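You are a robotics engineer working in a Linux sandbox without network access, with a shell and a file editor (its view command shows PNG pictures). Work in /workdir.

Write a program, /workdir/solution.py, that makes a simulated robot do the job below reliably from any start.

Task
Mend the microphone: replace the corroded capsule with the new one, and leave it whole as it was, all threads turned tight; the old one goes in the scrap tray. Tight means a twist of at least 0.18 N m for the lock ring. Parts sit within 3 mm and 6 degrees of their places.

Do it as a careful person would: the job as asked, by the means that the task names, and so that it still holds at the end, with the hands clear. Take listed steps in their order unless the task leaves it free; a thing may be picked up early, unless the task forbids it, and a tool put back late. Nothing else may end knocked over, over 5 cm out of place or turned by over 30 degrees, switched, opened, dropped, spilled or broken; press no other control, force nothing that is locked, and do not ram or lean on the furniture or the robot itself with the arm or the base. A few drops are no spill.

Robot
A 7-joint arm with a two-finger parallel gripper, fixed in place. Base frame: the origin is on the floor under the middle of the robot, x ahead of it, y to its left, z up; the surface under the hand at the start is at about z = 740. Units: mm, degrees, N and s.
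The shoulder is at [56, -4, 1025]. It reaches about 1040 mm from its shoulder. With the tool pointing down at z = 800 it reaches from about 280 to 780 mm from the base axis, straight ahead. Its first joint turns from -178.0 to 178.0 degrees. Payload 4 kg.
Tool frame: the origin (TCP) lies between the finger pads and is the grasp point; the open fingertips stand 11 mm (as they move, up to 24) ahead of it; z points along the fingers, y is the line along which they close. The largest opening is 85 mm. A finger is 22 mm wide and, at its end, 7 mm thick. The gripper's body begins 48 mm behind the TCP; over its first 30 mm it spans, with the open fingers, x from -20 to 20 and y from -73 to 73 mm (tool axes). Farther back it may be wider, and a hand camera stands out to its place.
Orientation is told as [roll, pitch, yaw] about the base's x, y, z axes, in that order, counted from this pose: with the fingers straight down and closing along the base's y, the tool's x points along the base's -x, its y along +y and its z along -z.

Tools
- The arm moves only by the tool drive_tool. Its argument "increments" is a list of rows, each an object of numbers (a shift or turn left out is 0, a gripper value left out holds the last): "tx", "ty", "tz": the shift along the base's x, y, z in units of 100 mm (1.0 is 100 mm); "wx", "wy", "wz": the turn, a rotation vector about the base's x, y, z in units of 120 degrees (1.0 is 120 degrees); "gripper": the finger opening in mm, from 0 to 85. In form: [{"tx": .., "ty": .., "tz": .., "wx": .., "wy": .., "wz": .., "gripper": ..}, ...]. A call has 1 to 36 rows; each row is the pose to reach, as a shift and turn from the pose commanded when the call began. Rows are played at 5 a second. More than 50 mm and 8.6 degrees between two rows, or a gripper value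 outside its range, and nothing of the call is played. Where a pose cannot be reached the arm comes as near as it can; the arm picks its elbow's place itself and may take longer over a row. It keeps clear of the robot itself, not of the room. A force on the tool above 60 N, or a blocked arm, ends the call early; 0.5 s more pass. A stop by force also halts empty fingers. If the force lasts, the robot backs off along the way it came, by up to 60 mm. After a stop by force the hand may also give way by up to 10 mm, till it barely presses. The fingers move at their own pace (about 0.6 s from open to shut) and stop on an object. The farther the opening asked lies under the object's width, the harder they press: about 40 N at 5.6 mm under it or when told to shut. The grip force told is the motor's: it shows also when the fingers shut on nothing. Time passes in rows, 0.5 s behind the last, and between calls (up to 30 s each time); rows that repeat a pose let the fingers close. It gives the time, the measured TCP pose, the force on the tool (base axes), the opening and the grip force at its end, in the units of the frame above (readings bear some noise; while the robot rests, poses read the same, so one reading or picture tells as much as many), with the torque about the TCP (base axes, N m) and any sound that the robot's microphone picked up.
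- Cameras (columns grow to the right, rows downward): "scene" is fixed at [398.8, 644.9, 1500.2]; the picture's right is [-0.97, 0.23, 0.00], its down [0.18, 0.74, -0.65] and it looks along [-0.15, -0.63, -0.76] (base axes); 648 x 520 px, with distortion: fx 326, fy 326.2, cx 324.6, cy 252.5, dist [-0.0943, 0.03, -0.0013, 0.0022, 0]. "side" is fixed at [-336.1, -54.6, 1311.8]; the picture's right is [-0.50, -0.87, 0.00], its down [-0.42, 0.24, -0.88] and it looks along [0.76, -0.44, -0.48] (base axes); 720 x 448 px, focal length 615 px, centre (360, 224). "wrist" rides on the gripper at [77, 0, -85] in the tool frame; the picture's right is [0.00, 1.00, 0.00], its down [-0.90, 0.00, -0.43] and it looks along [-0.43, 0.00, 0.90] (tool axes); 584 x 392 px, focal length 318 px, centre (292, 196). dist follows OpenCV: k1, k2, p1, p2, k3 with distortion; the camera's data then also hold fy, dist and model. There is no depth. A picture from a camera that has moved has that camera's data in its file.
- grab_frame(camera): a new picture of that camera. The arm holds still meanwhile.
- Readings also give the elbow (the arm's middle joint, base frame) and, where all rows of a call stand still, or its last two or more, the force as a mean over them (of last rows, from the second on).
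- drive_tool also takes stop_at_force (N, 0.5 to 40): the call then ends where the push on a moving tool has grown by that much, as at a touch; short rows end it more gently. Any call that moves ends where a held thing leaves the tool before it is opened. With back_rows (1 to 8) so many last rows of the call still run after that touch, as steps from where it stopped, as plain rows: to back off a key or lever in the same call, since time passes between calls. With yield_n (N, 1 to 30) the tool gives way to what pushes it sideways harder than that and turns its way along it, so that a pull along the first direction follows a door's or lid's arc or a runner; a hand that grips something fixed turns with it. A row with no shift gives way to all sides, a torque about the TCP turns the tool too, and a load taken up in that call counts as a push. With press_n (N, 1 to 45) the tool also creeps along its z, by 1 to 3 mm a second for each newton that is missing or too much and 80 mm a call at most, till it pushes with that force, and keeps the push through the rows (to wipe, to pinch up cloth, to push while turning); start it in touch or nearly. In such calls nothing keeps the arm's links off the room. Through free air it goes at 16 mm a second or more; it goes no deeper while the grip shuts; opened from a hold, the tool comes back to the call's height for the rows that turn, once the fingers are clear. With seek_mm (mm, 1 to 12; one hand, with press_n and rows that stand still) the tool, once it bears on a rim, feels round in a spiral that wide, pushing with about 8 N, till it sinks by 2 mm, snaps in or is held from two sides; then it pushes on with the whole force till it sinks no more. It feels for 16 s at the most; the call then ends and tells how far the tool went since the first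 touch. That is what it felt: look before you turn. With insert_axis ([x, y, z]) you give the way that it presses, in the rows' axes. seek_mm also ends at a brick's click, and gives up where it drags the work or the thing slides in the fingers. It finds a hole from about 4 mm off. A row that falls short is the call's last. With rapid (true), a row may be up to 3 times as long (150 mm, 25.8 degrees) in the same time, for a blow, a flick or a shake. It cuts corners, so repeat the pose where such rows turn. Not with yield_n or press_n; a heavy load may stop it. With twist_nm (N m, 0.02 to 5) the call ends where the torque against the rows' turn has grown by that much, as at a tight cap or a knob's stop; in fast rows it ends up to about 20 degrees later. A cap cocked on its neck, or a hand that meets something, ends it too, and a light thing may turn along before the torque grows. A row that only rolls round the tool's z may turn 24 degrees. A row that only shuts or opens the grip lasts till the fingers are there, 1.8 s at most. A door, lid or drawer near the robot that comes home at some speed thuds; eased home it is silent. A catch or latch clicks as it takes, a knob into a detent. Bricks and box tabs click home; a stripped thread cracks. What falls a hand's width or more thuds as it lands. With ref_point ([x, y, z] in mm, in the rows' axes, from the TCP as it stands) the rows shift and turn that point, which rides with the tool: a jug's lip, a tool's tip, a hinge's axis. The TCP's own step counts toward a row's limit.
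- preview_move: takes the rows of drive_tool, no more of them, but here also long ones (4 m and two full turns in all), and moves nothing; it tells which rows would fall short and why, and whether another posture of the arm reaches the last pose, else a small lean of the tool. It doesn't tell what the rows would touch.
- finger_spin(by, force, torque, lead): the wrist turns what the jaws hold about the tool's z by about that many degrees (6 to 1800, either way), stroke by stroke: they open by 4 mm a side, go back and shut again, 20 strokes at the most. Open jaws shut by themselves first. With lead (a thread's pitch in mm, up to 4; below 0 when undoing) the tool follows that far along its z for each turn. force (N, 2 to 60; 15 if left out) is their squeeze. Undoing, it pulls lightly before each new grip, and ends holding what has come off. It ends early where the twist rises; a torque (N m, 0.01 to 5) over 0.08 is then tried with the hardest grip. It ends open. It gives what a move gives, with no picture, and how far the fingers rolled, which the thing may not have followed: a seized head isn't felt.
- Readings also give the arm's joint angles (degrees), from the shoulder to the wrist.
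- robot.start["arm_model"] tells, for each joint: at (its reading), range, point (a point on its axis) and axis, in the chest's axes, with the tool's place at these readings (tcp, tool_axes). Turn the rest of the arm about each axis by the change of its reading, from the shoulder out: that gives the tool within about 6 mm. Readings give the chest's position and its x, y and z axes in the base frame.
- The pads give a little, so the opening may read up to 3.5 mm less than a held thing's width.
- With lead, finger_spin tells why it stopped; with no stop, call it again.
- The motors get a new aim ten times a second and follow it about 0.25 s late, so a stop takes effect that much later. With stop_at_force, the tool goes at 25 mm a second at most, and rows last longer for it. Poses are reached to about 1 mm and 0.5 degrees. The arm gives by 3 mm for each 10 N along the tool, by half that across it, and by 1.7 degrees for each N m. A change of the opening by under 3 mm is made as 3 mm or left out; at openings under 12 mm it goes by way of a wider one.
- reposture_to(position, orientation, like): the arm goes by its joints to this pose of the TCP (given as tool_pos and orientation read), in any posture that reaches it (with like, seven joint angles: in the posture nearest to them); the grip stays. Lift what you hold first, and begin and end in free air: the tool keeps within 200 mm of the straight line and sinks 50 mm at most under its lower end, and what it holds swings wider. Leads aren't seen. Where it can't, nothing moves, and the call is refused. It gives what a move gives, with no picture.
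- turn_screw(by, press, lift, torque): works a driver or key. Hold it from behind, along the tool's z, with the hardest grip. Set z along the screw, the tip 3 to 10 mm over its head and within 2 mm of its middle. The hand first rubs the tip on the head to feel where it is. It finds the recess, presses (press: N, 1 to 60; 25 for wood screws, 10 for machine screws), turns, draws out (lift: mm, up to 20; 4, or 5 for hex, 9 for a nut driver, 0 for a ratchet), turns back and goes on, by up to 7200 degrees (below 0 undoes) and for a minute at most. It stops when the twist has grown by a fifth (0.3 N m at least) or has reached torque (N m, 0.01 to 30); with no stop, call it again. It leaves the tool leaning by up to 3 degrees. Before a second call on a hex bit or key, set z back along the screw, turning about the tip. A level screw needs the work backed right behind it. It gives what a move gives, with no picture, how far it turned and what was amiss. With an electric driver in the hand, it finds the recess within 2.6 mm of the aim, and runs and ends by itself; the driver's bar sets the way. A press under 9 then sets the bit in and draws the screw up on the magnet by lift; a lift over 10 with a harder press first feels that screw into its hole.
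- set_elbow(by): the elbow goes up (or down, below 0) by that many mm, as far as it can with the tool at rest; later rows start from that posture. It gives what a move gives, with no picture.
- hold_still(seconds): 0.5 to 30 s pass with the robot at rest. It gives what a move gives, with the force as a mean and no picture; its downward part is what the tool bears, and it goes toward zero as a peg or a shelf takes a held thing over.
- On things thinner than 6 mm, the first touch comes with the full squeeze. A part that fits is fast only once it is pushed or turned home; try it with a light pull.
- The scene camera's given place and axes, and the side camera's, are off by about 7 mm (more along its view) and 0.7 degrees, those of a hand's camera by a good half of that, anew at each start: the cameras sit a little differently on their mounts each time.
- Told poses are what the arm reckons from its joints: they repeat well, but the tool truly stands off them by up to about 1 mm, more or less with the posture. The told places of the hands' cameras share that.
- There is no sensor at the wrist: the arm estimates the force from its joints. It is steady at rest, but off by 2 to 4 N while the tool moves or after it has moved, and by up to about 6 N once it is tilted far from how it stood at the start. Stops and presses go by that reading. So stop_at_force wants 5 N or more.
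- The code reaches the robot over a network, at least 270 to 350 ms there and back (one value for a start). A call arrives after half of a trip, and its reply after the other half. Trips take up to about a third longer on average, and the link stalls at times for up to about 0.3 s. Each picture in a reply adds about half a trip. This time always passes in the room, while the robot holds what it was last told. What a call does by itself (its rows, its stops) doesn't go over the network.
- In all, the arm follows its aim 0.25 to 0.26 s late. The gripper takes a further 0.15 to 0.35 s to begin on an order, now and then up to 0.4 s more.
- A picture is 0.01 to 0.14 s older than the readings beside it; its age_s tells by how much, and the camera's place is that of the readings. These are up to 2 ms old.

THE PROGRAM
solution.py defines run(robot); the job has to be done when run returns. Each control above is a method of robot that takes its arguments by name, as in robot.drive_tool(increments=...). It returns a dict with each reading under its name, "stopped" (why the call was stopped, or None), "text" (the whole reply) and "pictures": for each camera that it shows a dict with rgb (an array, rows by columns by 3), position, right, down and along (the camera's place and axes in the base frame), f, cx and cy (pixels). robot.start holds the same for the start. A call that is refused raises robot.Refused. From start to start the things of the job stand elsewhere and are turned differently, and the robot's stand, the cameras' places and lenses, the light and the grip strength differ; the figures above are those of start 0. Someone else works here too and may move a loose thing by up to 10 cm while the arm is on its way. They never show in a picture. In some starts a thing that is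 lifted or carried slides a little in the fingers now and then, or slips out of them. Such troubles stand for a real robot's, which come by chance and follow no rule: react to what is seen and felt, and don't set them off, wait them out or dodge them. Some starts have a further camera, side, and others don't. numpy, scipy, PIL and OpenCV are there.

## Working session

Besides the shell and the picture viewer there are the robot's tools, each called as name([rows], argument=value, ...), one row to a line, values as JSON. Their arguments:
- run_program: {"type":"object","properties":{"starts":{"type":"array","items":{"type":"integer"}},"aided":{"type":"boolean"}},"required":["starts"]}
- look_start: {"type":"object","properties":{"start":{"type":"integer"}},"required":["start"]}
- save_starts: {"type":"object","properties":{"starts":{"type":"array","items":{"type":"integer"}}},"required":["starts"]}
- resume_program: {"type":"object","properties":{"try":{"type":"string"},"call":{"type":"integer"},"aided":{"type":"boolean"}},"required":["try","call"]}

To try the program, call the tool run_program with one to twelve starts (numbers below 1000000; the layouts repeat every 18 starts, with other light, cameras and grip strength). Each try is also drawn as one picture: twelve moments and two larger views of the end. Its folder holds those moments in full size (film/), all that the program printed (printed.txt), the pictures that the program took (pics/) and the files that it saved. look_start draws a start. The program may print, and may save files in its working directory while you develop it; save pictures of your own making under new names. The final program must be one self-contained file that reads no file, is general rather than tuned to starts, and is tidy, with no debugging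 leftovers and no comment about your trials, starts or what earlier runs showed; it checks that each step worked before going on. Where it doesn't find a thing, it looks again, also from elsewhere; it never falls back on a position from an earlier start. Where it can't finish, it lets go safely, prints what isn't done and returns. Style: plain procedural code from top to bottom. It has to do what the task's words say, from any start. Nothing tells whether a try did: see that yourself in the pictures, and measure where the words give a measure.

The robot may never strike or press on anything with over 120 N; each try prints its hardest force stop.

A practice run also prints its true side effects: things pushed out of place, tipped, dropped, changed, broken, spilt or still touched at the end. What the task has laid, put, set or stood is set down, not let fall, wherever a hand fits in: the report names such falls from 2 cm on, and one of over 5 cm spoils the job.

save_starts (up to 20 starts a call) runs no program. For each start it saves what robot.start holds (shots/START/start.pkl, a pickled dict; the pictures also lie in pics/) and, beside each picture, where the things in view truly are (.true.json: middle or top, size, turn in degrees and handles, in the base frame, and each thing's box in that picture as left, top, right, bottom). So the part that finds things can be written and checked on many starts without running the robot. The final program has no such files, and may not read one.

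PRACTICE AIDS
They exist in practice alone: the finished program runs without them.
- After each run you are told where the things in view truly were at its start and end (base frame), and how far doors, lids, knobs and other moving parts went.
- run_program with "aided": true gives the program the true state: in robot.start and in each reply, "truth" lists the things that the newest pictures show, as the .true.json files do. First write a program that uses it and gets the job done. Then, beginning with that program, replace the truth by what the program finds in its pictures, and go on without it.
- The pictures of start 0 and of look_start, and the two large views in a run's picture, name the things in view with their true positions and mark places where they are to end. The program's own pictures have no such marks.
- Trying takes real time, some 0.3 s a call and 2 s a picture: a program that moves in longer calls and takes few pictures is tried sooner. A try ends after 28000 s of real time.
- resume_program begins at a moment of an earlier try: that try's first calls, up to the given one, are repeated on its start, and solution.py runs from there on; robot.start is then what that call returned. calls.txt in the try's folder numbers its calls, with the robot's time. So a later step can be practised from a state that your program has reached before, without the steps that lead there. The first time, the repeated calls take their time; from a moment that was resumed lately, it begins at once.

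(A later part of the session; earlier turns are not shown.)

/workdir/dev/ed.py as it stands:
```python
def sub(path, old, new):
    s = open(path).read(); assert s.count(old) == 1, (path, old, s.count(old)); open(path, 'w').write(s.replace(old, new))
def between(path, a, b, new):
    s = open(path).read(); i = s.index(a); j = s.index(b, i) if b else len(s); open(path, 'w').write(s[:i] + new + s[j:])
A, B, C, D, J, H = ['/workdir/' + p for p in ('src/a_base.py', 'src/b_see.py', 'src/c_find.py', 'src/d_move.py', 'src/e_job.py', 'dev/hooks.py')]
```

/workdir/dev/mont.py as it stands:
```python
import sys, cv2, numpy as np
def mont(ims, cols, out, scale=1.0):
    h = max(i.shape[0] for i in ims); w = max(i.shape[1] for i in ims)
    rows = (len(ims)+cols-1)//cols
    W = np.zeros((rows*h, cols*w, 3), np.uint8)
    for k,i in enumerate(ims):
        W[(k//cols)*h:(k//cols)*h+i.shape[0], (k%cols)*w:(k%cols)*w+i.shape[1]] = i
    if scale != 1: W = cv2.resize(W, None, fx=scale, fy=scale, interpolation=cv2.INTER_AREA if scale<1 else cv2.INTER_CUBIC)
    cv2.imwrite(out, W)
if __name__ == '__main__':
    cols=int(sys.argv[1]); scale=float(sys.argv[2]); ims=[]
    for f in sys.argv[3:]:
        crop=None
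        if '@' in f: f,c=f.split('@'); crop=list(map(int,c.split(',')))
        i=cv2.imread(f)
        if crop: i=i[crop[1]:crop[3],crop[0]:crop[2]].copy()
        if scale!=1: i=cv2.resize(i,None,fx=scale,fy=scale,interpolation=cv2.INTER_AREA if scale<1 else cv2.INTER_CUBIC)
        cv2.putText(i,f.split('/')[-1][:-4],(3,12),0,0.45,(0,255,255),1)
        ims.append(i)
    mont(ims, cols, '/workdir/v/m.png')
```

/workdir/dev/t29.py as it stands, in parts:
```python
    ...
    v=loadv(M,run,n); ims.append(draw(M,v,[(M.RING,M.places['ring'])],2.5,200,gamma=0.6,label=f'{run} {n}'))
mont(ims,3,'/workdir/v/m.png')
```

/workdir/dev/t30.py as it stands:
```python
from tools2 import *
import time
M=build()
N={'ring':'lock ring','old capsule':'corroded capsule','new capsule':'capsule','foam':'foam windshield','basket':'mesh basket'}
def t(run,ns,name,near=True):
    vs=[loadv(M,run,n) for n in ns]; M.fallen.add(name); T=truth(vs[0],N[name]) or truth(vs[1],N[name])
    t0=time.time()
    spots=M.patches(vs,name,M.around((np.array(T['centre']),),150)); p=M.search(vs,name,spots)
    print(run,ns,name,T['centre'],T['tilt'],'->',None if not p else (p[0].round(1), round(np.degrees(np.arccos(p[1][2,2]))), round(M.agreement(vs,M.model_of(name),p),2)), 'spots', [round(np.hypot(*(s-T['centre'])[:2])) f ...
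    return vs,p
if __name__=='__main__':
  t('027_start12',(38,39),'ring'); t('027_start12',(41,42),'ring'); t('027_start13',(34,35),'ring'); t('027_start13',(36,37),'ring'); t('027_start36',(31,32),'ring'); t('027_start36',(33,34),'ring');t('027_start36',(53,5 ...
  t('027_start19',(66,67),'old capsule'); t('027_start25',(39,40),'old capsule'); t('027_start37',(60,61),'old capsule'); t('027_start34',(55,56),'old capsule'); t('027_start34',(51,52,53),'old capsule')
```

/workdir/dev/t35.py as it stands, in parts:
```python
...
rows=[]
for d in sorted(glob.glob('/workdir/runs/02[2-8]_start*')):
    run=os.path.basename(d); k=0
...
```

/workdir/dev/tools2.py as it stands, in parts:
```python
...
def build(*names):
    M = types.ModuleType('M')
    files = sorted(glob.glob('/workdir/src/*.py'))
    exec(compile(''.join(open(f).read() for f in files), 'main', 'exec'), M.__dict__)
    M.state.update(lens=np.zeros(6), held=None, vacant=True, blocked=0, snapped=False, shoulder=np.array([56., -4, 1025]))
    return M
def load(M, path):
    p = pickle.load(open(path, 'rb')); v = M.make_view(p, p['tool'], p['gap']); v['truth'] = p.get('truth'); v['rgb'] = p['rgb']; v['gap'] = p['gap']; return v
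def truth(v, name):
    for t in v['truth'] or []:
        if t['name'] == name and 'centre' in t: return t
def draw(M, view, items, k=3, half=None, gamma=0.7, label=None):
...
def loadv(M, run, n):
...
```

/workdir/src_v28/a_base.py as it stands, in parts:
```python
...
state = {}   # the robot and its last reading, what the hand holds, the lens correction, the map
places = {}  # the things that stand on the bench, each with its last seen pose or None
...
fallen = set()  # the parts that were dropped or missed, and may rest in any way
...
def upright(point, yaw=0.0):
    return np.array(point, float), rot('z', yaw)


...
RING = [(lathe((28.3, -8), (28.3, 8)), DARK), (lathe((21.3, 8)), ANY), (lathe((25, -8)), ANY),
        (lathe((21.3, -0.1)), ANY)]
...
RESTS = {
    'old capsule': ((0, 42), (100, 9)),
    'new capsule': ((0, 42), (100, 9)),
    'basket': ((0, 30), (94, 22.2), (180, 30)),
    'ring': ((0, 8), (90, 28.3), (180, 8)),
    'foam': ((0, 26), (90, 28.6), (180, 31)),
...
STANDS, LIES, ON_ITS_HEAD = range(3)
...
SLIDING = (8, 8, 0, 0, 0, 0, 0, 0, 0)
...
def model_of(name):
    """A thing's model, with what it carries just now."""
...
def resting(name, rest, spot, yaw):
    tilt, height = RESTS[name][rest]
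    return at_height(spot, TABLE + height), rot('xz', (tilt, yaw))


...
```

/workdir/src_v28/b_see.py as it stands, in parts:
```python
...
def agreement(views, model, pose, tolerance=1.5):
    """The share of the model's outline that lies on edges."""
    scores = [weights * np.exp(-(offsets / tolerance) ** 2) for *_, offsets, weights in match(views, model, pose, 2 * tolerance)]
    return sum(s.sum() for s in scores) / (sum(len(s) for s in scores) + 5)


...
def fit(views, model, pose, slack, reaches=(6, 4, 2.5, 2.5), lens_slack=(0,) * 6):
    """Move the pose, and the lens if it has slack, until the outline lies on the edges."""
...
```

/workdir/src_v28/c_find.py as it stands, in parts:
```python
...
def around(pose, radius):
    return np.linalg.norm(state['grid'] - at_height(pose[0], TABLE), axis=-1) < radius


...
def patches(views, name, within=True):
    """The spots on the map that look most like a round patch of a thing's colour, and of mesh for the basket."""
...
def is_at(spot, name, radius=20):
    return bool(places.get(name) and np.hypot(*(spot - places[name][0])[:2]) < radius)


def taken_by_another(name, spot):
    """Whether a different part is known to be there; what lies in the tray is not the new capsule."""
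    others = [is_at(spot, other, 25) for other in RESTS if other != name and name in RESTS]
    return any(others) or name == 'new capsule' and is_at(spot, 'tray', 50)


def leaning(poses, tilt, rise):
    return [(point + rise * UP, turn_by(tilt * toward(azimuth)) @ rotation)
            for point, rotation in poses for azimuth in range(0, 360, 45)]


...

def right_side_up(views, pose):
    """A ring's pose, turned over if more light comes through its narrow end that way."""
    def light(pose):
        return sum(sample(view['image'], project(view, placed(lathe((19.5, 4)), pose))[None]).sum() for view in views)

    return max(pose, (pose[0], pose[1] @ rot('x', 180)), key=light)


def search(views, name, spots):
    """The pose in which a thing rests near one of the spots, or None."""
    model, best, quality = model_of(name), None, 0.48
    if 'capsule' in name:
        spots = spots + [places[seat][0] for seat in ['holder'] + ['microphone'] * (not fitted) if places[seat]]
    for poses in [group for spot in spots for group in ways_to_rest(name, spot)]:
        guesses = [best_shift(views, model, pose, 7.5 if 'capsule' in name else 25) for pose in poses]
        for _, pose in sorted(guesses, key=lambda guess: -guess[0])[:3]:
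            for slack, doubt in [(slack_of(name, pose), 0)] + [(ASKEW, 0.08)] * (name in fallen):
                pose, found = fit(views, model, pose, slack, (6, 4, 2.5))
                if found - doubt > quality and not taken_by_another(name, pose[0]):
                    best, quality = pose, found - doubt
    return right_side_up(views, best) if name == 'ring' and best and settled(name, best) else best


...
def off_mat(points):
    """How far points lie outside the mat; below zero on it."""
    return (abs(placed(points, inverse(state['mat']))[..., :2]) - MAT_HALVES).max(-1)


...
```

```bash
cd /workdir/dev && cat > p9.py <<'E'
from ed import *
between(C, 'def right_side_up', 'def search', '''def which_side_up(views, spot):
    """The pose of a ring that lies flat. The upright outline also fits an upturned ring, so it has to win clearly."""
    up, down = (fit(views, RING, resting('ring', rest, spot, 0), SLIDING) for rest in (STANDS, ON_ITS_HEAD))
    return up[0] if up[1] > down[1] + 0.14 else down[0]


''')
sub(C, "right_side_up(views, best) if", "which_side_up(views, best[0]) if")
between(C, 'def taken_by_another', 'def leaning', '''def taken_by_another(views, name, spot):
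    """Whether a different part is seen to be there; what lies in the tray is not the new capsule."""
    others = [other for other in RESTS if other != name and is_at(spot, other, 25)]
    seen = any(agreement(views, model_of(other), places[other], 2.5) > 0.45 for other in others)
    return name in RESTS and seen or name == 'new capsule' and is_at(spot, 'tray', 50)


''')
sub(C, "taken_by_another(name, pose[0])", "taken_by_another(views, name, pose[0])")
E
python p9.py; cat > t31.py <<'E'
from t30 import *
t('028_start13',(41,42),'ring'); t('028_start12',(48,49),'ring'); t('028_start12',(31,32),'ring'); t('027_start36',(33,34),'ring')
t('027_start25',(39,40),'old capsule'); t('027_start34',(55,56),'old capsule')
vs,p=t('028_start19',(46,47),'old capsule'); print(M.agreement(vs,M.BASKET,M.places['basket'],2.5))
vs=[loadv(M,'027_start34',n) for n in (55,56)]; print(M.agreement(vs,M.BASKET,M.places['basket'],2.5))
vs=[loadv(M,'027_start34',n) for n in (51,52,53)]; print([M.agreement(vs,M.model_of(k),M.places[k],2.5) for k in ('basket','ring','foam','new capsule')])
vs=[loadv(M,'028_start19',n) for n in (42,43,44)]; M.fallen.clear(); print(np.round(M.patches(vs,'basket'))); T=truth(vs[0],'mesh basket'); p=M.fit(vs,M.BASKET,M.upright(T['centre']),M.SLIDING); print(p[0][0],p[1])
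mont([draw(M,v,[(M.BASKET,p[0])],3,200) for v in vs],3,'/workdir/v/m.png')
E
python t31.py
```

```text
028_start13 (41, 42) ring [296.0, -302.0, 748.0] 0 -> (array([ 295.7, -301.1,  748. ]), 0, np.float64(0.79)) spots [1, 110, 138, 143, 143, 46, 129] 4.5
028_start12 (48, 49) ring [-17.0, -478.0, 748.0] 0 -> (array([ -17.9, -478.2,  748. ]), 0, np.float64(0.8)) spots [3, 110] 1.4
028_start12 (31, 32) ring [16.0, -563.0, 748.0] 180 -> (array([  14.7, -563.1,  748. ]), 180, np.float64(0.66)) spots [1, 90, 79, 149, 141, 149, 46, 45] 4.9
027_start36 (33, 34) ring [104.0, -408.0, 748.0] 180 -> (array([ 102.6, -408.9,  748. ]), 180, np.float64(0.71)) spots [3, 95, 113, 146, 111] 3.2
027_start25 (39, 40) old capsule [516.0, -248.0, 850.0] 1 -> (array([ 516.6, -247.6,  859. ]), 0, np.float64(0.73)) spots [125, 139, 119, 44, 47, 37, 130, 126] 3.2
027_start34 (55, 56) old capsule [298.0, -468.0, 755.0] 79 -> (array([ 289.5, -470.1,  756.1]), 79, np.float64(0.77)) spots [58, 147, 108, 4, 34, 136, 107, 59] 2.8
028_start19 (46, 47) old capsule [476.0, -396.0, 750.0] 100 -> (array([ 467.4, -394.6,  749. ]), 100, np.float64(0.78)) spots [9, 133, 148, 132, 46, 97, 102, 107] 3.3
0.18980815571719956
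0.714348539707794
[np.float64(0.7167537811500846), np.float64(0.8048430961286285), np.float64(0.9289441863162949), np.float64(0.820447047900117)]
[[ 792.   25.  740.]
 [ 542. -585.  740.]
 [ 850. -228.  740.]
 [ 742.  -18.  740.]
 [ 227. -520.  740.]
 [ 162. -468.  740.]
 [ 805. -318.  740.]
 [ 195. -553.  740.]]
[ 476.94293081 -435.56775432  770.        ] 0.7190421275983068
```

View /workdir/v/m.png

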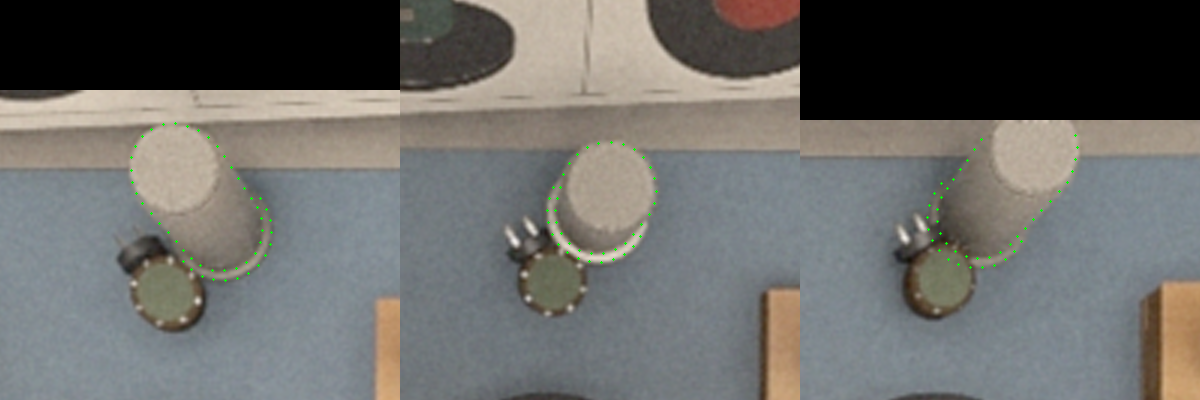

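```bash
cd /workdir/dev && cat > t36.py <<'E'
from tools2 import *
import os
M=build(); R=M.roughness
for d in sorted(glob.glob('/workdir/runs/02[2-8]_start*')):
    run=os.path.basename(d); ok=[]; cl=[]
    for f in sorted(glob.glob(d+'/v*.pkl')):
        p=pickle.load(open(f,'rb')); T=truth(p,'mesh basket')
        if T and T['centre'][2]<780 and not p['state']['held']:
            if p['tool'][0][2]>1050: ok.append((int(f[-7:-4]),T))
            elif abs(p['tool'][0][2]-945)<3 and 40<np.hypot(*(p['tool'][0]-T['centre'])[:2])<110: cl.append((int(f[-7:-4]),T))
    use=[[a,b,c] for a,b,c in zip(ok,ok[1:],ok[2:]) if c[0]==a[0]+2][:1]+[[a,b] for a,b in zip(cl,cl[1:]) if b[0]==a[0]+1][:1]
    for g in use:
        vs=[loadv(M,run,n) for n,_ in g]; T=g[0][1]; r=[]
        for floor in (0,0.3,0.6,1):
            M.roughness=lambda v: np.maximum(R(v),floor)
            s=M.patches(vs,'basket',M.off_mat(M.state['grid'])<160 if len(g)==3 else M.around((np.array(T['centre']),),200)); k=[i for i,x in enumerate(s) if np.hypot(*(x-T['centre'])[:2])<25]
            r.append(k[0] if k else None)
        print(run,[n for n,_ in g],T['tilt'],r)
E
python t36.py
```

```text
023_start2 [60, 61, 62] 94 [7, 3, 2, 1]
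023_start9 [48, 49, 50] 94 [5, None, 6, 6]
027_start14 [31, 32, 33] 0 [7, 5, 6, None]
027_start15 [39, 40, 41] 0 [1, 0, 0, 1]
027_start19 [62, 63, 64] 0 [None, 3, 1, 0]
027_start25 [35, 36, 37] 0 [None, None, 6, 3]
027_start25 [41, 42] 0 [0, 0, 0, 0]
027_start34 [51, 52, 53] 0 [None, None, 6, 5]
027_start35 [64, 65, 66] 0 [None, 7, 1, 0]
027_start35 [97, 98] 0 [0, 0, 0, 0]
027_start37 [56, 57, 58] 0 [None, None, 7, 4]
028_start14 [30, 31, 32] 0 [3, 2, 2, 5]
028_start19 [42, 43, 44] 0 [None, None, None, None]
028_start25 [34, 35, 36] 0 [None, 7, 5, 0]
028_start34 [34, 35, 36] 0 [None, None, 1, 0]
028_start37 [57, 58] 0 [1, 1, 1, 3]
```

```bash
cd /workdir && wc -l src/*.py && cat mk.sh
```

```text
  231 src/a_base.py
  145 src/b_see.py
  199 src/c_find.py
  159 src/d_move.py
  629 src/e_job.py
 1363 total
#!/bin/bash
# mk.sh [dev|final] [extra]
cd /workdir; cat src/*.py > solution.py
if [ "$1" != final ]; then cat dev/hooks.py >> solution.py; fi
if [ -n "$2" ]; then cat $2 >> solution.py; fi
python -m py_compile solution.py && rm -rf __pycache__
```

```bash
cd /workdir && cat src/a_base.py src/b_see.py
```

```text
"""Mend the microphone: swap its corroded capsule for the new one and close it up again.

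Everything is found with the wrist camera, by fitting outlines of simple solids to the edges in
its pictures. A pose is a pair (position, rotation matrix); lengths are mm, angles degrees.
"""
import cv2
import numpy as np
from scipy import ndimage
from scipy.optimize import least_squares
from scipy.spatial.transform import Rotation

TABLE = 740.0
CRUISE = 945.0          # tool height at which held parts pass over the microphone
CELL, CELLS = 2.5, 400  # the map of the bench
THREAD = 600            # a ring that is tight after a smaller turn has jammed on its thread
UP = np.array([0.0, 0.0, 1.0])

state = {}   # the robot and its last reading, what the hand holds, the lens correction, the map
places = {}  # the things that stand on the bench, each with its last seen pose or None
fitted = []  # the parts that are on the microphone, the outermost last
fallen = set()  # the parts that were dropped or missed, and may rest in any way


class Slipped(Exception):
    """The held thing has left the fingers."""


# ---------------------------------------------------------------- geometry

def rot(axis, degrees):
    return Rotation.from_euler(axis, degrees, degrees=True).as_matrix()


def turn_by(vector):
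    return Rotation.from_rotvec(vector, degrees=True).as_matrix()


def turn_of(matrix):
    return Rotation.from_matrix(matrix).as_rotvec(degrees=True)


def wrap(degrees):
    return (degrees + 180) % 360 - 180


def heading(vector):
    return np.degrees(np.arctan2(vector[1], vector[0]))


def toward(azimuth):
    return rot('z', azimuth)[:, 0]


def at_height(point, z):
    return np.array([point[0], point[1], z])


def upright(point, yaw=0.0):
    return np.array(point, float), rot('z', yaw)


def placed(points, pose):
    return points @ pose[1].T + pose[0]


def compose(outer, inner):
    return placed(inner[0], outer), outer[1] @ inner[1]


def inverse(pose):
    return -pose[0] @ pose[1], pose[1].T


def raised(pose, by):
    return pose[0] + by * UP, pose[1]


def nudged(pose, step):
    """Shift a pose, turn it about the outer axes, and turn it about its own."""
    return pose[0] + step[:3], turn_by(step[3:6]) @ pose[1] @ turn_by(step[6:9])


def distance(pose, other):
    return np.linalg.norm(pose[0] - other[0])


def hand(azimuth, lean=0.0):
    """Fingers down and camera toward the azimuth; a lean swings the fingers to the camera's side."""
    return rot('z', azimuth) @ np.diag([1.0, -1.0, -1.0]) @ rot('y', lean)


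# ---------------------------------------------------------------- shapes

def lathe(*circles):
    angles = np.linspace(0, 2 * np.pi, 48, endpoint=False)
    return np.vstack([np.c_[r * np.cos(angles), r * np.sin(angles), np.full(48, z)] for r, z in circles])


def box(xs, ys, zs):
    return np.array([(x, y, z) for x in xs for y in ys for z in zs], float)


def lifted(model, by):
    return [(points + by * UP, tone) for points, tone in model]


# A model is a list of convex parts, each with the colour change expected across its outline.
# ANY accepts every change; a part with None only hides others. Flat parts are marks on an end.
ANY, DARK = (0, 0, 0), (-0.4, -0.4, -0.4)
RED, YELLOW, BLUE, WOOD, BLACK = (1, -0.5, -0.5), (0.5, 0.5, -1), (-1, 0, 0.7), (1, 0, -0.7), (0.3, 0, -1)
MAT_HALVES = (188, 205)
MAT = [(box((-1, 1), (-1, 1), (0,)) * (*MAT_HALVES, 0), BLUE)]
STAND = [(lathe((64.8, 0), (64.8, 10.3)), BLACK), (lathe((25, 10), (25, 80)), None)]
FOAM = [(lathe((28.6, -26), (28.6, 15.6), (17.5, 31)), RED), (lathe((21, -26)), ANY)]
RING = [(lathe((28.3, -8), (28.3, 8)), DARK), (lathe((21.3, 8)), ANY), (lathe((25, -8)), ANY),
        (lathe((21.3, -0.1)), ANY)]
BASKET = [(lathe((24.3, -30), (24.3, -28.5)), ANY), (lathe((20.5, -28), (20.5, 23.5), (17.8, 30)), ANY),
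          (lathe((19.5, -30)), DARK)]
CAPSULE = [(lathe((16.1, -5.9), (16.1, 5.9))[:, [0, 2, 1]], ANY), (lathe((11.7, -24), (11.7, -17.5)), DARK)]
SOCKET = [(lathe((1.9, 85)) + [x, 0, 0], DARK) for x in (-5, 5)]
HOLDER = [(box((-30, 30), (-30, 30), (0, 18)), None), (box((-30, 30), (-30, 30), (18,)), WOOD),
          (lathe((8, 18)), DARK)]
TRAY = [(box((-55, 55), (-45, 45), (0, 22)), None), (box((-55, 55), (-45, 45), (22,)), YELLOW)]

# For each thing: its model, its colours, and the outer and inner radius and the height of their patch.
THINGS = {
    'microphone': (STAND, [(60, 56, 53)], 62, 0, 10),
    'foam': (FOAM, [(185, 78, 60)], 27, 0, 40),
    'ring': (RING, [(58, 55, 55)], 33, 24, 9),
    'basket': (BASKET, [(160, 152, 140)], 21, 0, 40),
    'holder': (HOLDER, [(180, 132, 88)], 30, 0, 18),
    'tray': (TRAY, [(205, 162, 59)], 48, 0, 12),
    'new capsule': (CAPSULE, [(130, 92, 22)], 15, 0, 13),
    'old capsule': (CAPSULE, [(85, 90, 68), (90, 60, 35)], 15, 0, 13),
}

# For each part: the height of its middle on the microphone, how far above that it is clear of what it
# fits over, how far above its middle it is gripped, its width there and across, and the opening asked.
SEAT = {'old capsule': 110, 'new capsule': 110, 'basket': 110, 'ring': 80, 'foam': 120}
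ENTRY = {'old capsule': 10, 'new capsule': 10, 'basket': 47, 'ring': 68, 'foam': 46}
GRIP = {'old capsule': 10, 'new capsule': 10, 'basket': 16, 'ring': 16, 'foam': 6}
WIDTH = {'old capsule': 12, 'new capsule': 12, 'basket': 41, 'ring': 57, 'foam': 57}
ACROSS = {'old capsule': 33, 'new capsule': 33, 'basket': 41, 'ring': 57, 'foam': 57}
SQUEEZE = {'old capsule': 0, 'new capsule': 0, 'basket': 34, 'ring': 0, 'foam': 48}

# The tilt of a part's axis and the height of its middle when it stands, lies, or stands on its head.
# A capsule stands in the holder only.
RESTS = {
    'old capsule': ((0, 42), (100, 9)),
    'new capsule': ((0, 42), (100, 9)),
    'basket': ((0, 30), (94, 22.2), (180, 30)),
    'ring': ((0, 8), (90, 28.3), (180, 8)),
    'foam': ((0, 26), (90, 28.6), (180, 31)),
}
STANDS, LIES, ON_ITS_HEAD = range(3)

# Ways to take a lying capsule from above: across its disc, across its foot, or lengthwise. For each the
# turn of the hand, its shift from the disc's middle, with x toward the pins, and the width that it meets.
STEEP_GRIPS = [(turn, along * toward(turn), 33) for turn, along in
               ((0, 0), (0, -6), (0, 6), (15, 0), (-15, 0), (15, -6), (-15, -6), (30, -6), (-30, -6))]
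STEEP_GRIPS += [(0, (26, 0, 0), 24), (90, (8.6, 0, 0), 50)]

# How far a fit may go: three shifts, three turns about outer axes, three about the thing's own.
SLIDING = (8, 8, 0, 0, 0, 0, 0, 0, 0)
TURNING = (6, 6, 0, 0, 0, 10, 0, 0, 0)
LYING = (4, 4, 0, 0, 0, 10, 2, 0, 0)
ASKEW = (5, 5, 6, 10, 10, 6, 0, 0, 0)


def shown_when_fitted(name):
    return {'basket': BASKET[1:2], 'foam': FOAM[:1], 'ring': RING[:2]}.get(name, CAPSULE)


def model_of(name):
    """A thing's model, with what it carries just now."""
    if name != 'microphone':
        return THINGS[name][0]
    if not fitted:
        return STAND + SOCKET
    top = 'basket' if fitted[-1] == 'ring' else fitted[-1]
    collar = [(lathe((29, 72), (29, 88)), None)] if 'ring' in fitted else []
    return STAND + collar + lifted(shown_when_fitted(top), SEAT[top])


def rest_of(pose):
    return STANDS if pose[1][2, 2] > 0.7 else LIES if pose[1][2, 2] > -0.7 else ON_ITS_HEAD


def resting(name, rest, spot, yaw):
    tilt, height = RESTS[name][rest]
    return at_height(spot, TABLE + height), rot('xz', (tilt, yaw))


def settled(name, pose):
    """Whether a part stands level on one of its ends, with nothing under it."""
    rest, tilt = rest_of(pose), np.degrees(np.arccos(min(abs(pose[1][2, 2]), 1)))
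    return rest != LIES and tilt < (9 if 'capsule' in name else 3) and abs(pose[0][2] - TABLE - RESTS[name][rest][1]) < 4


def on_its_rim(pose):
    """Whether a capsule rests on the rim of its disc, like a wheel."""
    return abs(pose[1][2, 0]) > 0.7


def slack_of(name, pose):
    if rest_of(pose) == LIES or 'capsule' in name:
        return LYING
    keyed = name in ('holder', 'tray') or name == 'microphone' and 'basket' not in fitted
    return TURNING if keyed else SLIDING


def fingertip(gap):
    """How far the fingertips stand ahead of the grasp point."""
    return np.interp(gap, [12, 33, 42, 58, 72, 85], [23.8, 23, 22, 19.1, 15.7, 11])


def finger_parts(gap):
    tip, half = fingertip(gap), gap / 2
    finger = np.vstack([box((-11, 11), (half, half + 7), (tip,)), box((-12, 12), (half, half + 13), (tip - 40,))])
    link = np.vstack([box((-14, 14), (half + 3, half + 20), (tip - 38,)), box((-20, 20), (12, 58 + gap / 5.3), (-48, -62))])
    return [finger, link, finger * [1, -1, 1], link * [1, -1, 1]]


def hand_points(gap):
    """Points all over the fingers, the knuckles, the camera and the wrist, in the tool's frame."""
    parts = finger_parts(gap) + [box((-20, 20), (-70, 70), (-60, -95)), box((60, 102), (-18, 18), (-76, -115)),
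                                 box((30, 87), (-48, 48), (-136, -175))]
    shares = np.linspace(0, 1, 8)[:, None, None, None]
    points = [(part[:, None] + shares * (part - part[:, None])).reshape(-1, 3) for part in parts]
    points += [lathe((48, z))[::3] for z in range(-78, -370, -18)]
    return np.unique(np.vstack(points).round(), axis=0)


# ---------------------------------------------------------------- pictures

def project(view, points, lens=None):
    lens = state['lens'] if lens is None else lens
    local = ((points - view['position']) @ view['axes'] - lens[:3]) @ turn_by(lens[3:])
    return local[..., :2] / np.maximum(local[..., 2:], 1.0) * view['f'] + view['centre']


def sample(image, pixels):
    pixels = np.clip(pixels, -10, 5000).astype(np.float32)
    return cv2.remap(image, pixels[..., 0], pixels[..., 1], cv2.INTER_LINEAR, borderMode=cv2.BORDER_REPLICATE)


def disc(radius):
    return cv2.getStructuringElement(cv2.MORPH_ELLIPSE, (2 * radius + 1, 2 * radius + 1))


def silhouette(view, parts, pose, margin):
    mask = np.zeros(view['image'].shape[:2], np.uint8)
    for points in parts:
        pixels = np.clip(project(view, placed(points, pose)), -5000, 5000)
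        cv2.fillConvexPoly(mask, cv2.convexHull(pixels.round().astype(np.int32)), 1)
    return cv2.dilate(mask, disc(margin))


def make_view(picture, tool, gap):
    view = {'image': cv2.GaussianBlur(picture['rgb'].astype(np.float32), (0, 0), 0.7), 'tool': tool,
            'position': np.array(picture['position']), 'f': picture['f'],
            'axes': np.c_[picture['right'], picture['down'], picture['along']],
            'centre': np.array([picture['cx'], picture['cy']]) - 0.5}
    hidden = silhouette(view, finger_parts(gap), tool, 4)
    hidden[:4] = hidden[-4:] = hidden[:, :4] = hidden[:, -4:] = 1
    view['fingers'] = hidden.astype(np.float32)
    if state['held']:
        hidden |= silhouette(view, [points for points, _ in model_of(state['held'])], compose(tool, state['hold']), 10)
    view['hidden'] = hidden.astype(np.float32)
    return view


def look():
    picture = state['robot'].grab_frame(camera='wrist')['pictures']['wrist']
    return make_view(picture, tool_pose(), state['reading']['finger_gap'])


def outline(view, model, pose):
    """Visible points on the model's outline: in its own frame, as pixels, their normals, their tones."""
    hulls = []
    for k, (points, tone) in enumerate(model):
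        world = placed(points, pose)
        sight, flat = view['position'] - world.mean(0), not np.ptp(points[:, 2])
        if flat and np.copysign(1, points[0, 2]) * sight @ pose[1][:, 2] < 0.12 * np.linalg.norm(sight):
            continue
        pixels = project(view, world)
        order = cv2.convexHull(pixels.astype(np.float32), returnPoints=False)[:, 0]
        depth = -k if flat else np.linalg.norm(sight)
        sides = np.roll(pixels[order], -1, 0) - pixels[order]
        lengths = np.linalg.norm(sides, axis=1) + 1e-9
        hulls.append((depth, points[order], pixels[order], sides[:, ::-1] * [1, -1] / lengths[:, None], lengths, tone))
    found = [np.zeros((0, 10))]
    for depth, points, _, normals, lengths, tone in hulls:
        if tone is None:
            continue
        ends = np.cumsum(lengths)
        way = np.linspace(0, ends[-1], int(np.clip(ends[-1] / 4, 16, 160)), endpoint=False) + 0.5
        k = np.minimum(np.searchsorted(ends, way), len(ends) - 1)
        spots = points[k] + (1 - (ends[k] - way) / lengths[k])[:, None] * (np.roll(points, -1, 0) - points)[k]
        pixels = project(view, placed(spots, pose))
        visible = sample(view['hidden'], pixels[None])[0] == 0
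        for other_depth, _, corners, outward, _, _ in hulls:
            if other_depth < depth:
                visible &= (pixels @ outward.T - (corners * outward).sum(1)).max(1) > 2
        found.append(np.c_[spots, pixels, normals[k], np.tile(tone, (len(k), 1))][visible])
    return np.split(np.vstack(found), [3, 5, 7], axis=1)


def edge_strength(change, tones):
    return np.where(tones.any(-1), (change * tones).sum(-1), 0.6 * np.linalg.norm(change, axis=-1))


def edges(view, pixels, normals, tones, reach):
    """For each outline point the offset to the best edge within reach, and a weight from 0 to 1."""
    steps = np.arange(-reach - 1.5, reach + 1.6, 0.5)
    line = pixels[:, None] + steps[:, None] * normals[:, None]
    sideways = normals[:, None, ::-1] * [1, -1]
    colours = sum(sample(view['image'], line + k * sideways) for k in (-1.3, 0, 1.3)) / 3
    strength = edge_strength(colours[:, :-4] - colours[:, 4:], tones[:, None])
    steps = steps[2:-2]
    peaks = (strength[:, 1:-1] >= strength[:, :-2]) & (strength[:, 1:-1] >= strength[:, 2:])
    k = np.argmax(peaks * strength[:, 1:-1] * np.exp(-0.7 * (steps[1:-1] / reach) ** 2), 1) + 1
    before, best, after = (strength[np.arange(len(k)), k + d] for d in (-1, 0, 1))
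    offsets = steps[k] + 0.5 * np.clip((after - before) / np.maximum(2 * (2 * best - before - after), 1e-6), -1, 1)
    return offsets, np.clip(best / 12 - 0.2, 0, 1) * (best >= before) * (best >= after)


def match(views, model, pose, reach):
    matches = []
    for view in views:
        spots, pixels, normals, tones = outline(view, model, pose)
        if len(spots):
            matches.append((view, spots, pixels, normals) + edges(view, pixels, normals, tones, reach))
    return matches


def agreement(views, model, pose, tolerance=1.5):
    """The share of the model's outline that lies on edges."""
    scores = [weights * np.exp(-(offsets / tolerance) ** 2) for *_, offsets, weights in match(views, model, pose, 2 * tolerance)]
    return sum(s.sum() for s in scores) / (sum(len(s) for s in scores) + 5)


def best_shift(views, model, pose, reach):
    """Slide a pose over the bench to where its outline meets the most edges; give a score and that pose."""
    steps = np.arange(-reach, reach + 1, 2.5)
    shifts = box(steps, steps, (0,))
    total, count = np.zeros(len(shifts)), 5
    for view in views:
        spots, _, normals, tones = outline(view, model, pose)
        if len(spots):
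            pixels = project(view, placed(spots, pose) + shifts[:, None])
            change = sample(view['image'], pixels - 1.7 * normals) - sample(view['image'], pixels + 1.7 * normals)
            total += np.clip(edge_strength(change, tones) / 25, 0, 1).sum(1)
            count += len(spots)
    return total.max() / count, (pose[0] + shifts[total.argmax()], pose[1])


def fit(views, model, pose, slack, reaches=(6, 4, 2.5, 2.5), lens_slack=(0,) * 6):
    """Move the pose, and the lens if it has slack, until the outline lies on the edges."""
    scale, lens = np.r_[slack, lens_slack], state['lens']
    free = (np.eye(15) * scale)[scale > 0]
    x = np.zeros(len(free))

    def misses(x):
        step = x @ free
        trial = nudged(pose, step)
        return np.concatenate([x] + [
            weights * (((project(view, placed(spots, trial), lens + step[9:]) - pixels) * normals).sum(1) - offsets)
            for view, spots, pixels, normals, offsets, weights in matches])

    for reach in reaches:
        matches = match(views, model, nudged(pose, x @ free), reach)
        x = least_squares(misses, x, loss='cauchy', f_scale=reach / 4, max_nfev=12).x
        state['lens'] = lens + (x @ free)[9:]
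    pose = nudged(pose, x @ free)
    return pose, agreement(views, model, pose)
```

```bash
cd /workdir && cat src/c_find.py
```

```text
# ---------------------------------------------------------------- finding things

def tint(colours):
    """Log colour as warmth, redness and brightness."""
    r, g, b = np.moveaxis(np.log(np.asarray(colours, np.float32) + 6), -1, 0)
    return np.stack([r - b, r - g, g], -1)


def centre_map(point):
    ticks = (np.arange(CELLS) - CELLS / 2) * CELL
    state['grid'] = np.stack(np.broadcast_arrays(ticks[:, None], ticks[None], 0.0), -1) + at_height(point, TABLE)


def cell_of(points):
    cells = np.round((points[..., :2] - state['grid'][0, 0, :2]) / CELL).astype(int)
    return tuple(np.moveaxis(np.clip(cells, 0, CELLS - 1), -1, 0))


def around(pose, radius):
    return np.linalg.norm(state['grid'] - at_height(pose[0], TABLE), axis=-1) < radius


def laid_flat(view, image, height):
    """An image that belongs to the view, thrown onto the map at a height; and where that is in sight."""
    pixels = project(view, state['grid'] + height * UP)
    return sample(image, pixels), sample(view['hidden'], pixels) == 0


def roughness(view):
    logs = np.log(view['image'].mean(2) + 10)
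    fine = np.minimum(abs(logs - cv2.GaussianBlur(logs, (0, 0), 2)), 0.05)
    return np.minimum(cv2.GaussianBlur(fine, (0, 0), 3) / 0.025, 1) ** 2


def patches(views, name, within=True):
    """The spots on the map that look most like a round patch of a thing's colour, and of mesh for the basket."""
    _, colours, radius, inner, height = THINGS[name]
    total, count = np.zeros((2, CELLS, CELLS), np.float32)
    for view in views:
        spread = [0.25, 0.13, 0.7 if name == 'basket' else 0.5]
        unlike = (((tint(view['image'])[:, :, None] - tint(colours)) / spread) ** 2).sum(-1)
        likeness = np.exp(-0.5 * unlike.min(-1))
        flat, seen = laid_flat(view, np.float32(likeness * (roughness(view) if name == 'basket' else 1)), height)
        total += flat * seen
        count += seen
    ticks = np.arange(-(3 * radius // CELL), 3 * radius // CELL + 1) * CELL
    apart = np.hypot(ticks[:, None], ticks) - inner
    core, halo = (np.exp(-0.5 * (apart / (share * (radius - inner))) ** 2) for share in (0.55, 1.1))
    score = cv2.filter2D(total / (count + 0.3), -1, np.float32(core / core.sum() - halo / halo.sum()))
    score *= within & state['vacant'] & (score == ndimage.maximum_filter(score, int(radius / CELL)))
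    best = np.argsort(-score, axis=None)[:8]
    return list(state['grid'].reshape(-1, 3)[best[score.flat[best] > 0.2 * score.max()]])


def is_at(spot, name, radius=20):
    return bool(places.get(name) and np.hypot(*(spot - places[name][0])[:2]) < radius)


def taken_by_another(views, name, spot):
    """Whether a different part is seen to be there; what lies in the tray is not the new capsule."""
    others = [other for other in RESTS if other != name and is_at(spot, other, 25)]
    seen = any(agreement(views, model_of(other), places[other], 2.5) > 0.45 for other in others)
    return name in RESTS and seen or name == 'new capsule' and is_at(spot, 'tray', 50)


def leaning(poses, tilt, rise):
    return [(point + rise * UP, turn_by(tilt * toward(azimuth)) @ rotation)
            for point, rotation in poses for azimuth in range(0, 360, 45)]


def ways_to_rest(name, spot):
    """Groups of poses in which a thing may rest at a spot; a dropped part has more of them."""
    if name not in RESTS:
        return [[upright(spot, yaw) for yaw in range(0, 1 if name == 'microphone' else 180, 10)]]
    yaws = range(0, 360, 12)
    lying = [resting(name, LIES, spot, yaw) for yaw in yaws]
    if 'capsule' not in name:
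        ends = [resting(name, rest, spot, 0) for rest in (STANDS, ON_ITS_HEAD)]
        return [ends[:1], ends[1:], lying, leaning(ends, 16, 7)] if name in fallen else [ends[:1]]
    standing = [resting(name, STANDS, spot, yaw) for yaw in yaws[:15]]
    if is_at(spot, 'microphone'):
        on_pins = [raised(pose, 77) for pose in standing]
        return [[raised(pose, 86) for pose in lying], on_pins, leaning(on_pins, 24, -3)]
    on_rim = [(at_height(spot, TABLE + 16.1), rot('zxz', (90, 79, yaw))) for yaw in yaws]
    return [lying] + [on_rim] * (name in fallen) + [standing] * is_at(spot, 'holder')


def which_side_up(views, spot):
    """The pose of a ring that lies flat. The upright outline also fits an upturned ring, so it has to win clearly."""
    up, down = (fit(views, RING, resting('ring', rest, spot, 0), SLIDING) for rest in (STANDS, ON_ITS_HEAD))
    return up[0] if up[1] > down[1] + 0.14 else down[0]


def search(views, name, spots):
    """The pose in which a thing rests near one of the spots, or None."""
    model, best, quality = model_of(name), None, 0.48
    if 'capsule' in name:
        spots = spots + [places[seat][0] for seat in ['holder'] + ['microphone'] * (not fitted) if places[seat]]
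    for poses in [group for spot in spots for group in ways_to_rest(name, spot)]:
        guesses = [best_shift(views, model, pose, 7.5 if 'capsule' in name else 25) for pose in poses]
        for _, pose in sorted(guesses, key=lambda guess: -guess[0])[:3]:
            for slack, doubt in [(slack_of(name, pose), 0)] + [(ASKEW, 0.08)] * (name in fallen):
                pose, found = fit(views, model, pose, slack, (6, 4, 2.5))
                if found - doubt > quality and not taken_by_another(views, name, pose[0]):
                    best, quality = pose, found - doubt
    return which_side_up(views, best[0]) if name == 'ring' and best and settled(name, best) else best


def find_mat(views):
    """The pose of the blue mat under the microphone, with its x pointing away from the robot."""
    warmth = np.full((CELLS, CELLS), np.inf, np.float32)
    for view in views:
        flat, seen = laid_flat(view, cv2.GaussianBlur(tint(view['image'])[..., 0], (0, 0), 1.5), 0)
        warmth[seen] = np.minimum(warmth, flat)[seen]
    middle = state['grid'][CELLS // 2, CELLS // 2]
    apart = np.linalg.norm(state['grid'] - middle, axis=-1)
    usual = np.percentile(warmth[abs(apart - 100) < 25], 25)
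    blue = np.where(warmth < np.inf, np.clip((usual + 0.1 - warmth) / 0.05, -1, 1), 0).astype(np.float32)
    choices = []
    for yaw in outward(middle) + np.arange(-60, 61, 4):
        outside = (abs(placed(state['grid'], inverse(upright(middle, yaw)))[..., :2]) - MAT_HALVES).max(-1)
        score = cv2.filter2D(blue, -1, np.float32(-np.sign(outside) * (outside < 30)), borderType=cv2.BORDER_CONSTANT)
        score[apart > 260] = 0
        choices.append((score.max(), upright(state['grid'].reshape(-1, 3)[score.argmax()], yaw)))
    return fit(views, MAT, max(choices, key=lambda choice: choice[0])[1], TURNING, (10, 6, 4, 2.5))[0]


def off_mat(points):
    """How far points lie outside the mat; below zero on it."""
    return (abs(placed(points, inverse(state['mat']))[..., :2]) - MAT_HALVES).max(-1)


def bare_ground(view):
    """The pixels that show bare mat or bench: smooth areas that reach the mat or its sides, and shadows on the bench."""
    logs = cv2.GaussianBlur(np.log(view['image'] + 10), (0, 0), 1.0)
    slope = np.hypot(*(np.linalg.norm(cv2.Sobel(logs, -1, *d) / 8, axis=2) for d in ((1, 0), (0, 1))))
    deep, wide = MAT_HALVES
    seeds = silhouette(view, [box((-deep, deep - 10), (-wide - 20, wide + 20), (0,))], state['mat'], 0) > view['hidden']
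    limit = 2.2 * np.median(slope[seeds]) + 0.012 if seeds.any() else 0
    labels, count = ndimage.label(cv2.erode(np.uint8((slope < limit) & (view['hidden'] == 0)), np.ones((3, 3))))
    tints, ground, bench = tint(cv2.GaussianBlur(view['image'], (0, 0), 1.2)), np.zeros(count + 1, bool), []
    for label in np.flatnonzero(np.bincount(labels[seeds], minlength=1)[1:] > 120) + 1:
        usual = np.median(tints[labels == label], 0)
        ground[label] = -0.4 < usual[0] < 0.42 and usual[2] > np.median(tints[seeds, 2]) - 0.45
        bench += [usual] * int(ground[label])
    mask = cv2.dilate(np.uint8(ground[labels]), disc(4))
    if bench:
        shaded = (abs(tints - max(bench, key=lambda usual: usual[0]) + [0, 0, 0.6]) < [0.045, 0.04, 0.6]).all(-1)
        mask |= cv2.dilate(cv2.erode(np.uint8(shaded), disc(2)), disc(3))
    return cv2.morphologyEx(mask, cv2.MORPH_CLOSE, disc(3))


def map_clutter(views):
    """How high unknown things may stand: all space is taken but that through which ground was seen.

    Only broad things beside the mat are taken to be tall, and cards lean back behind it.
    """
    masks = []
    for view in views:
        mask = bare_ground(view)
        for name, pose in places.items():
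            if pose:
                mask |= silhouette(view, [points for points, _ in model_of(name)], pose, 6)
        masks.append(mask.astype(np.float32))
    heights = np.zeros((CELLS, CELLS))
    for height in range(6, 80, 8):
        free = np.zeros((CELLS, CELLS), bool)
        for view, mask in zip(views, masks):
            flat, seen = laid_flat(view, mask, height)
            free |= seen & (flat > 0.5)
        heights[~ndimage.binary_closing(free, border_value=1)] = height + 8 if height < 78 else np.inf
    deep, wide = MAT_HALVES
    back, side, _ = np.moveaxis(placed(state['grid'], inverse(state['mat'])), -1, 0)
    leaning = 1.5 * (back - deep)
    broad = cv2.dilate(cv2.erode(np.uint8(heights > 70), disc(14)), disc(20))
    highest = np.where(off_mat(state['grid']) < 5, 18, np.maximum(leaning, np.where(broad, 84, 60)) * (back > -deep))
    card = np.maximum(leaning, 0) * (abs(side) < wide + 15)
    state['clutter'] = np.where(card > 0, card, np.minimum(heights, highest))


def free_room(but, with_clutter=True):
    """For each height, in steps of 5, the distance from each cell to what stands there; below zero inside it."""
    heights = state['clutter'] * with_clutter
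    solids = [placed(points, pose) for name, pose in places.items() if pose and name not in but for points, _ in model_of(name)]
    for points in solids:
        mask = np.zeros((CELLS, CELLS), np.uint8)
        cv2.fillConvexPoly(mask, cv2.convexHull(np.stack(cell_of(points)[::-1], -1).astype(np.int32)), 1)
        heights = np.maximum(heights, mask * (points[:, 2].max() - TABLE + 2))
    layers = [np.uint8(heights > level) for level in range(0, 330, 5)]
    return CELL * np.array([cv2.distanceTransform(1 - taken, cv2.DIST_L2, 5).clip(0, 99)
                            - cv2.distanceTransform(taken, cv2.DIST_L2, 5).clip(0, 99) for taken in layers])


def clearance(room, points, pose):
    world = placed(points, pose)
    levels = np.clip((world[:, 2] - TABLE) // 5, 0, len(room) - 1).astype(int)
    return room[(levels,) + cell_of(world)].min()
```

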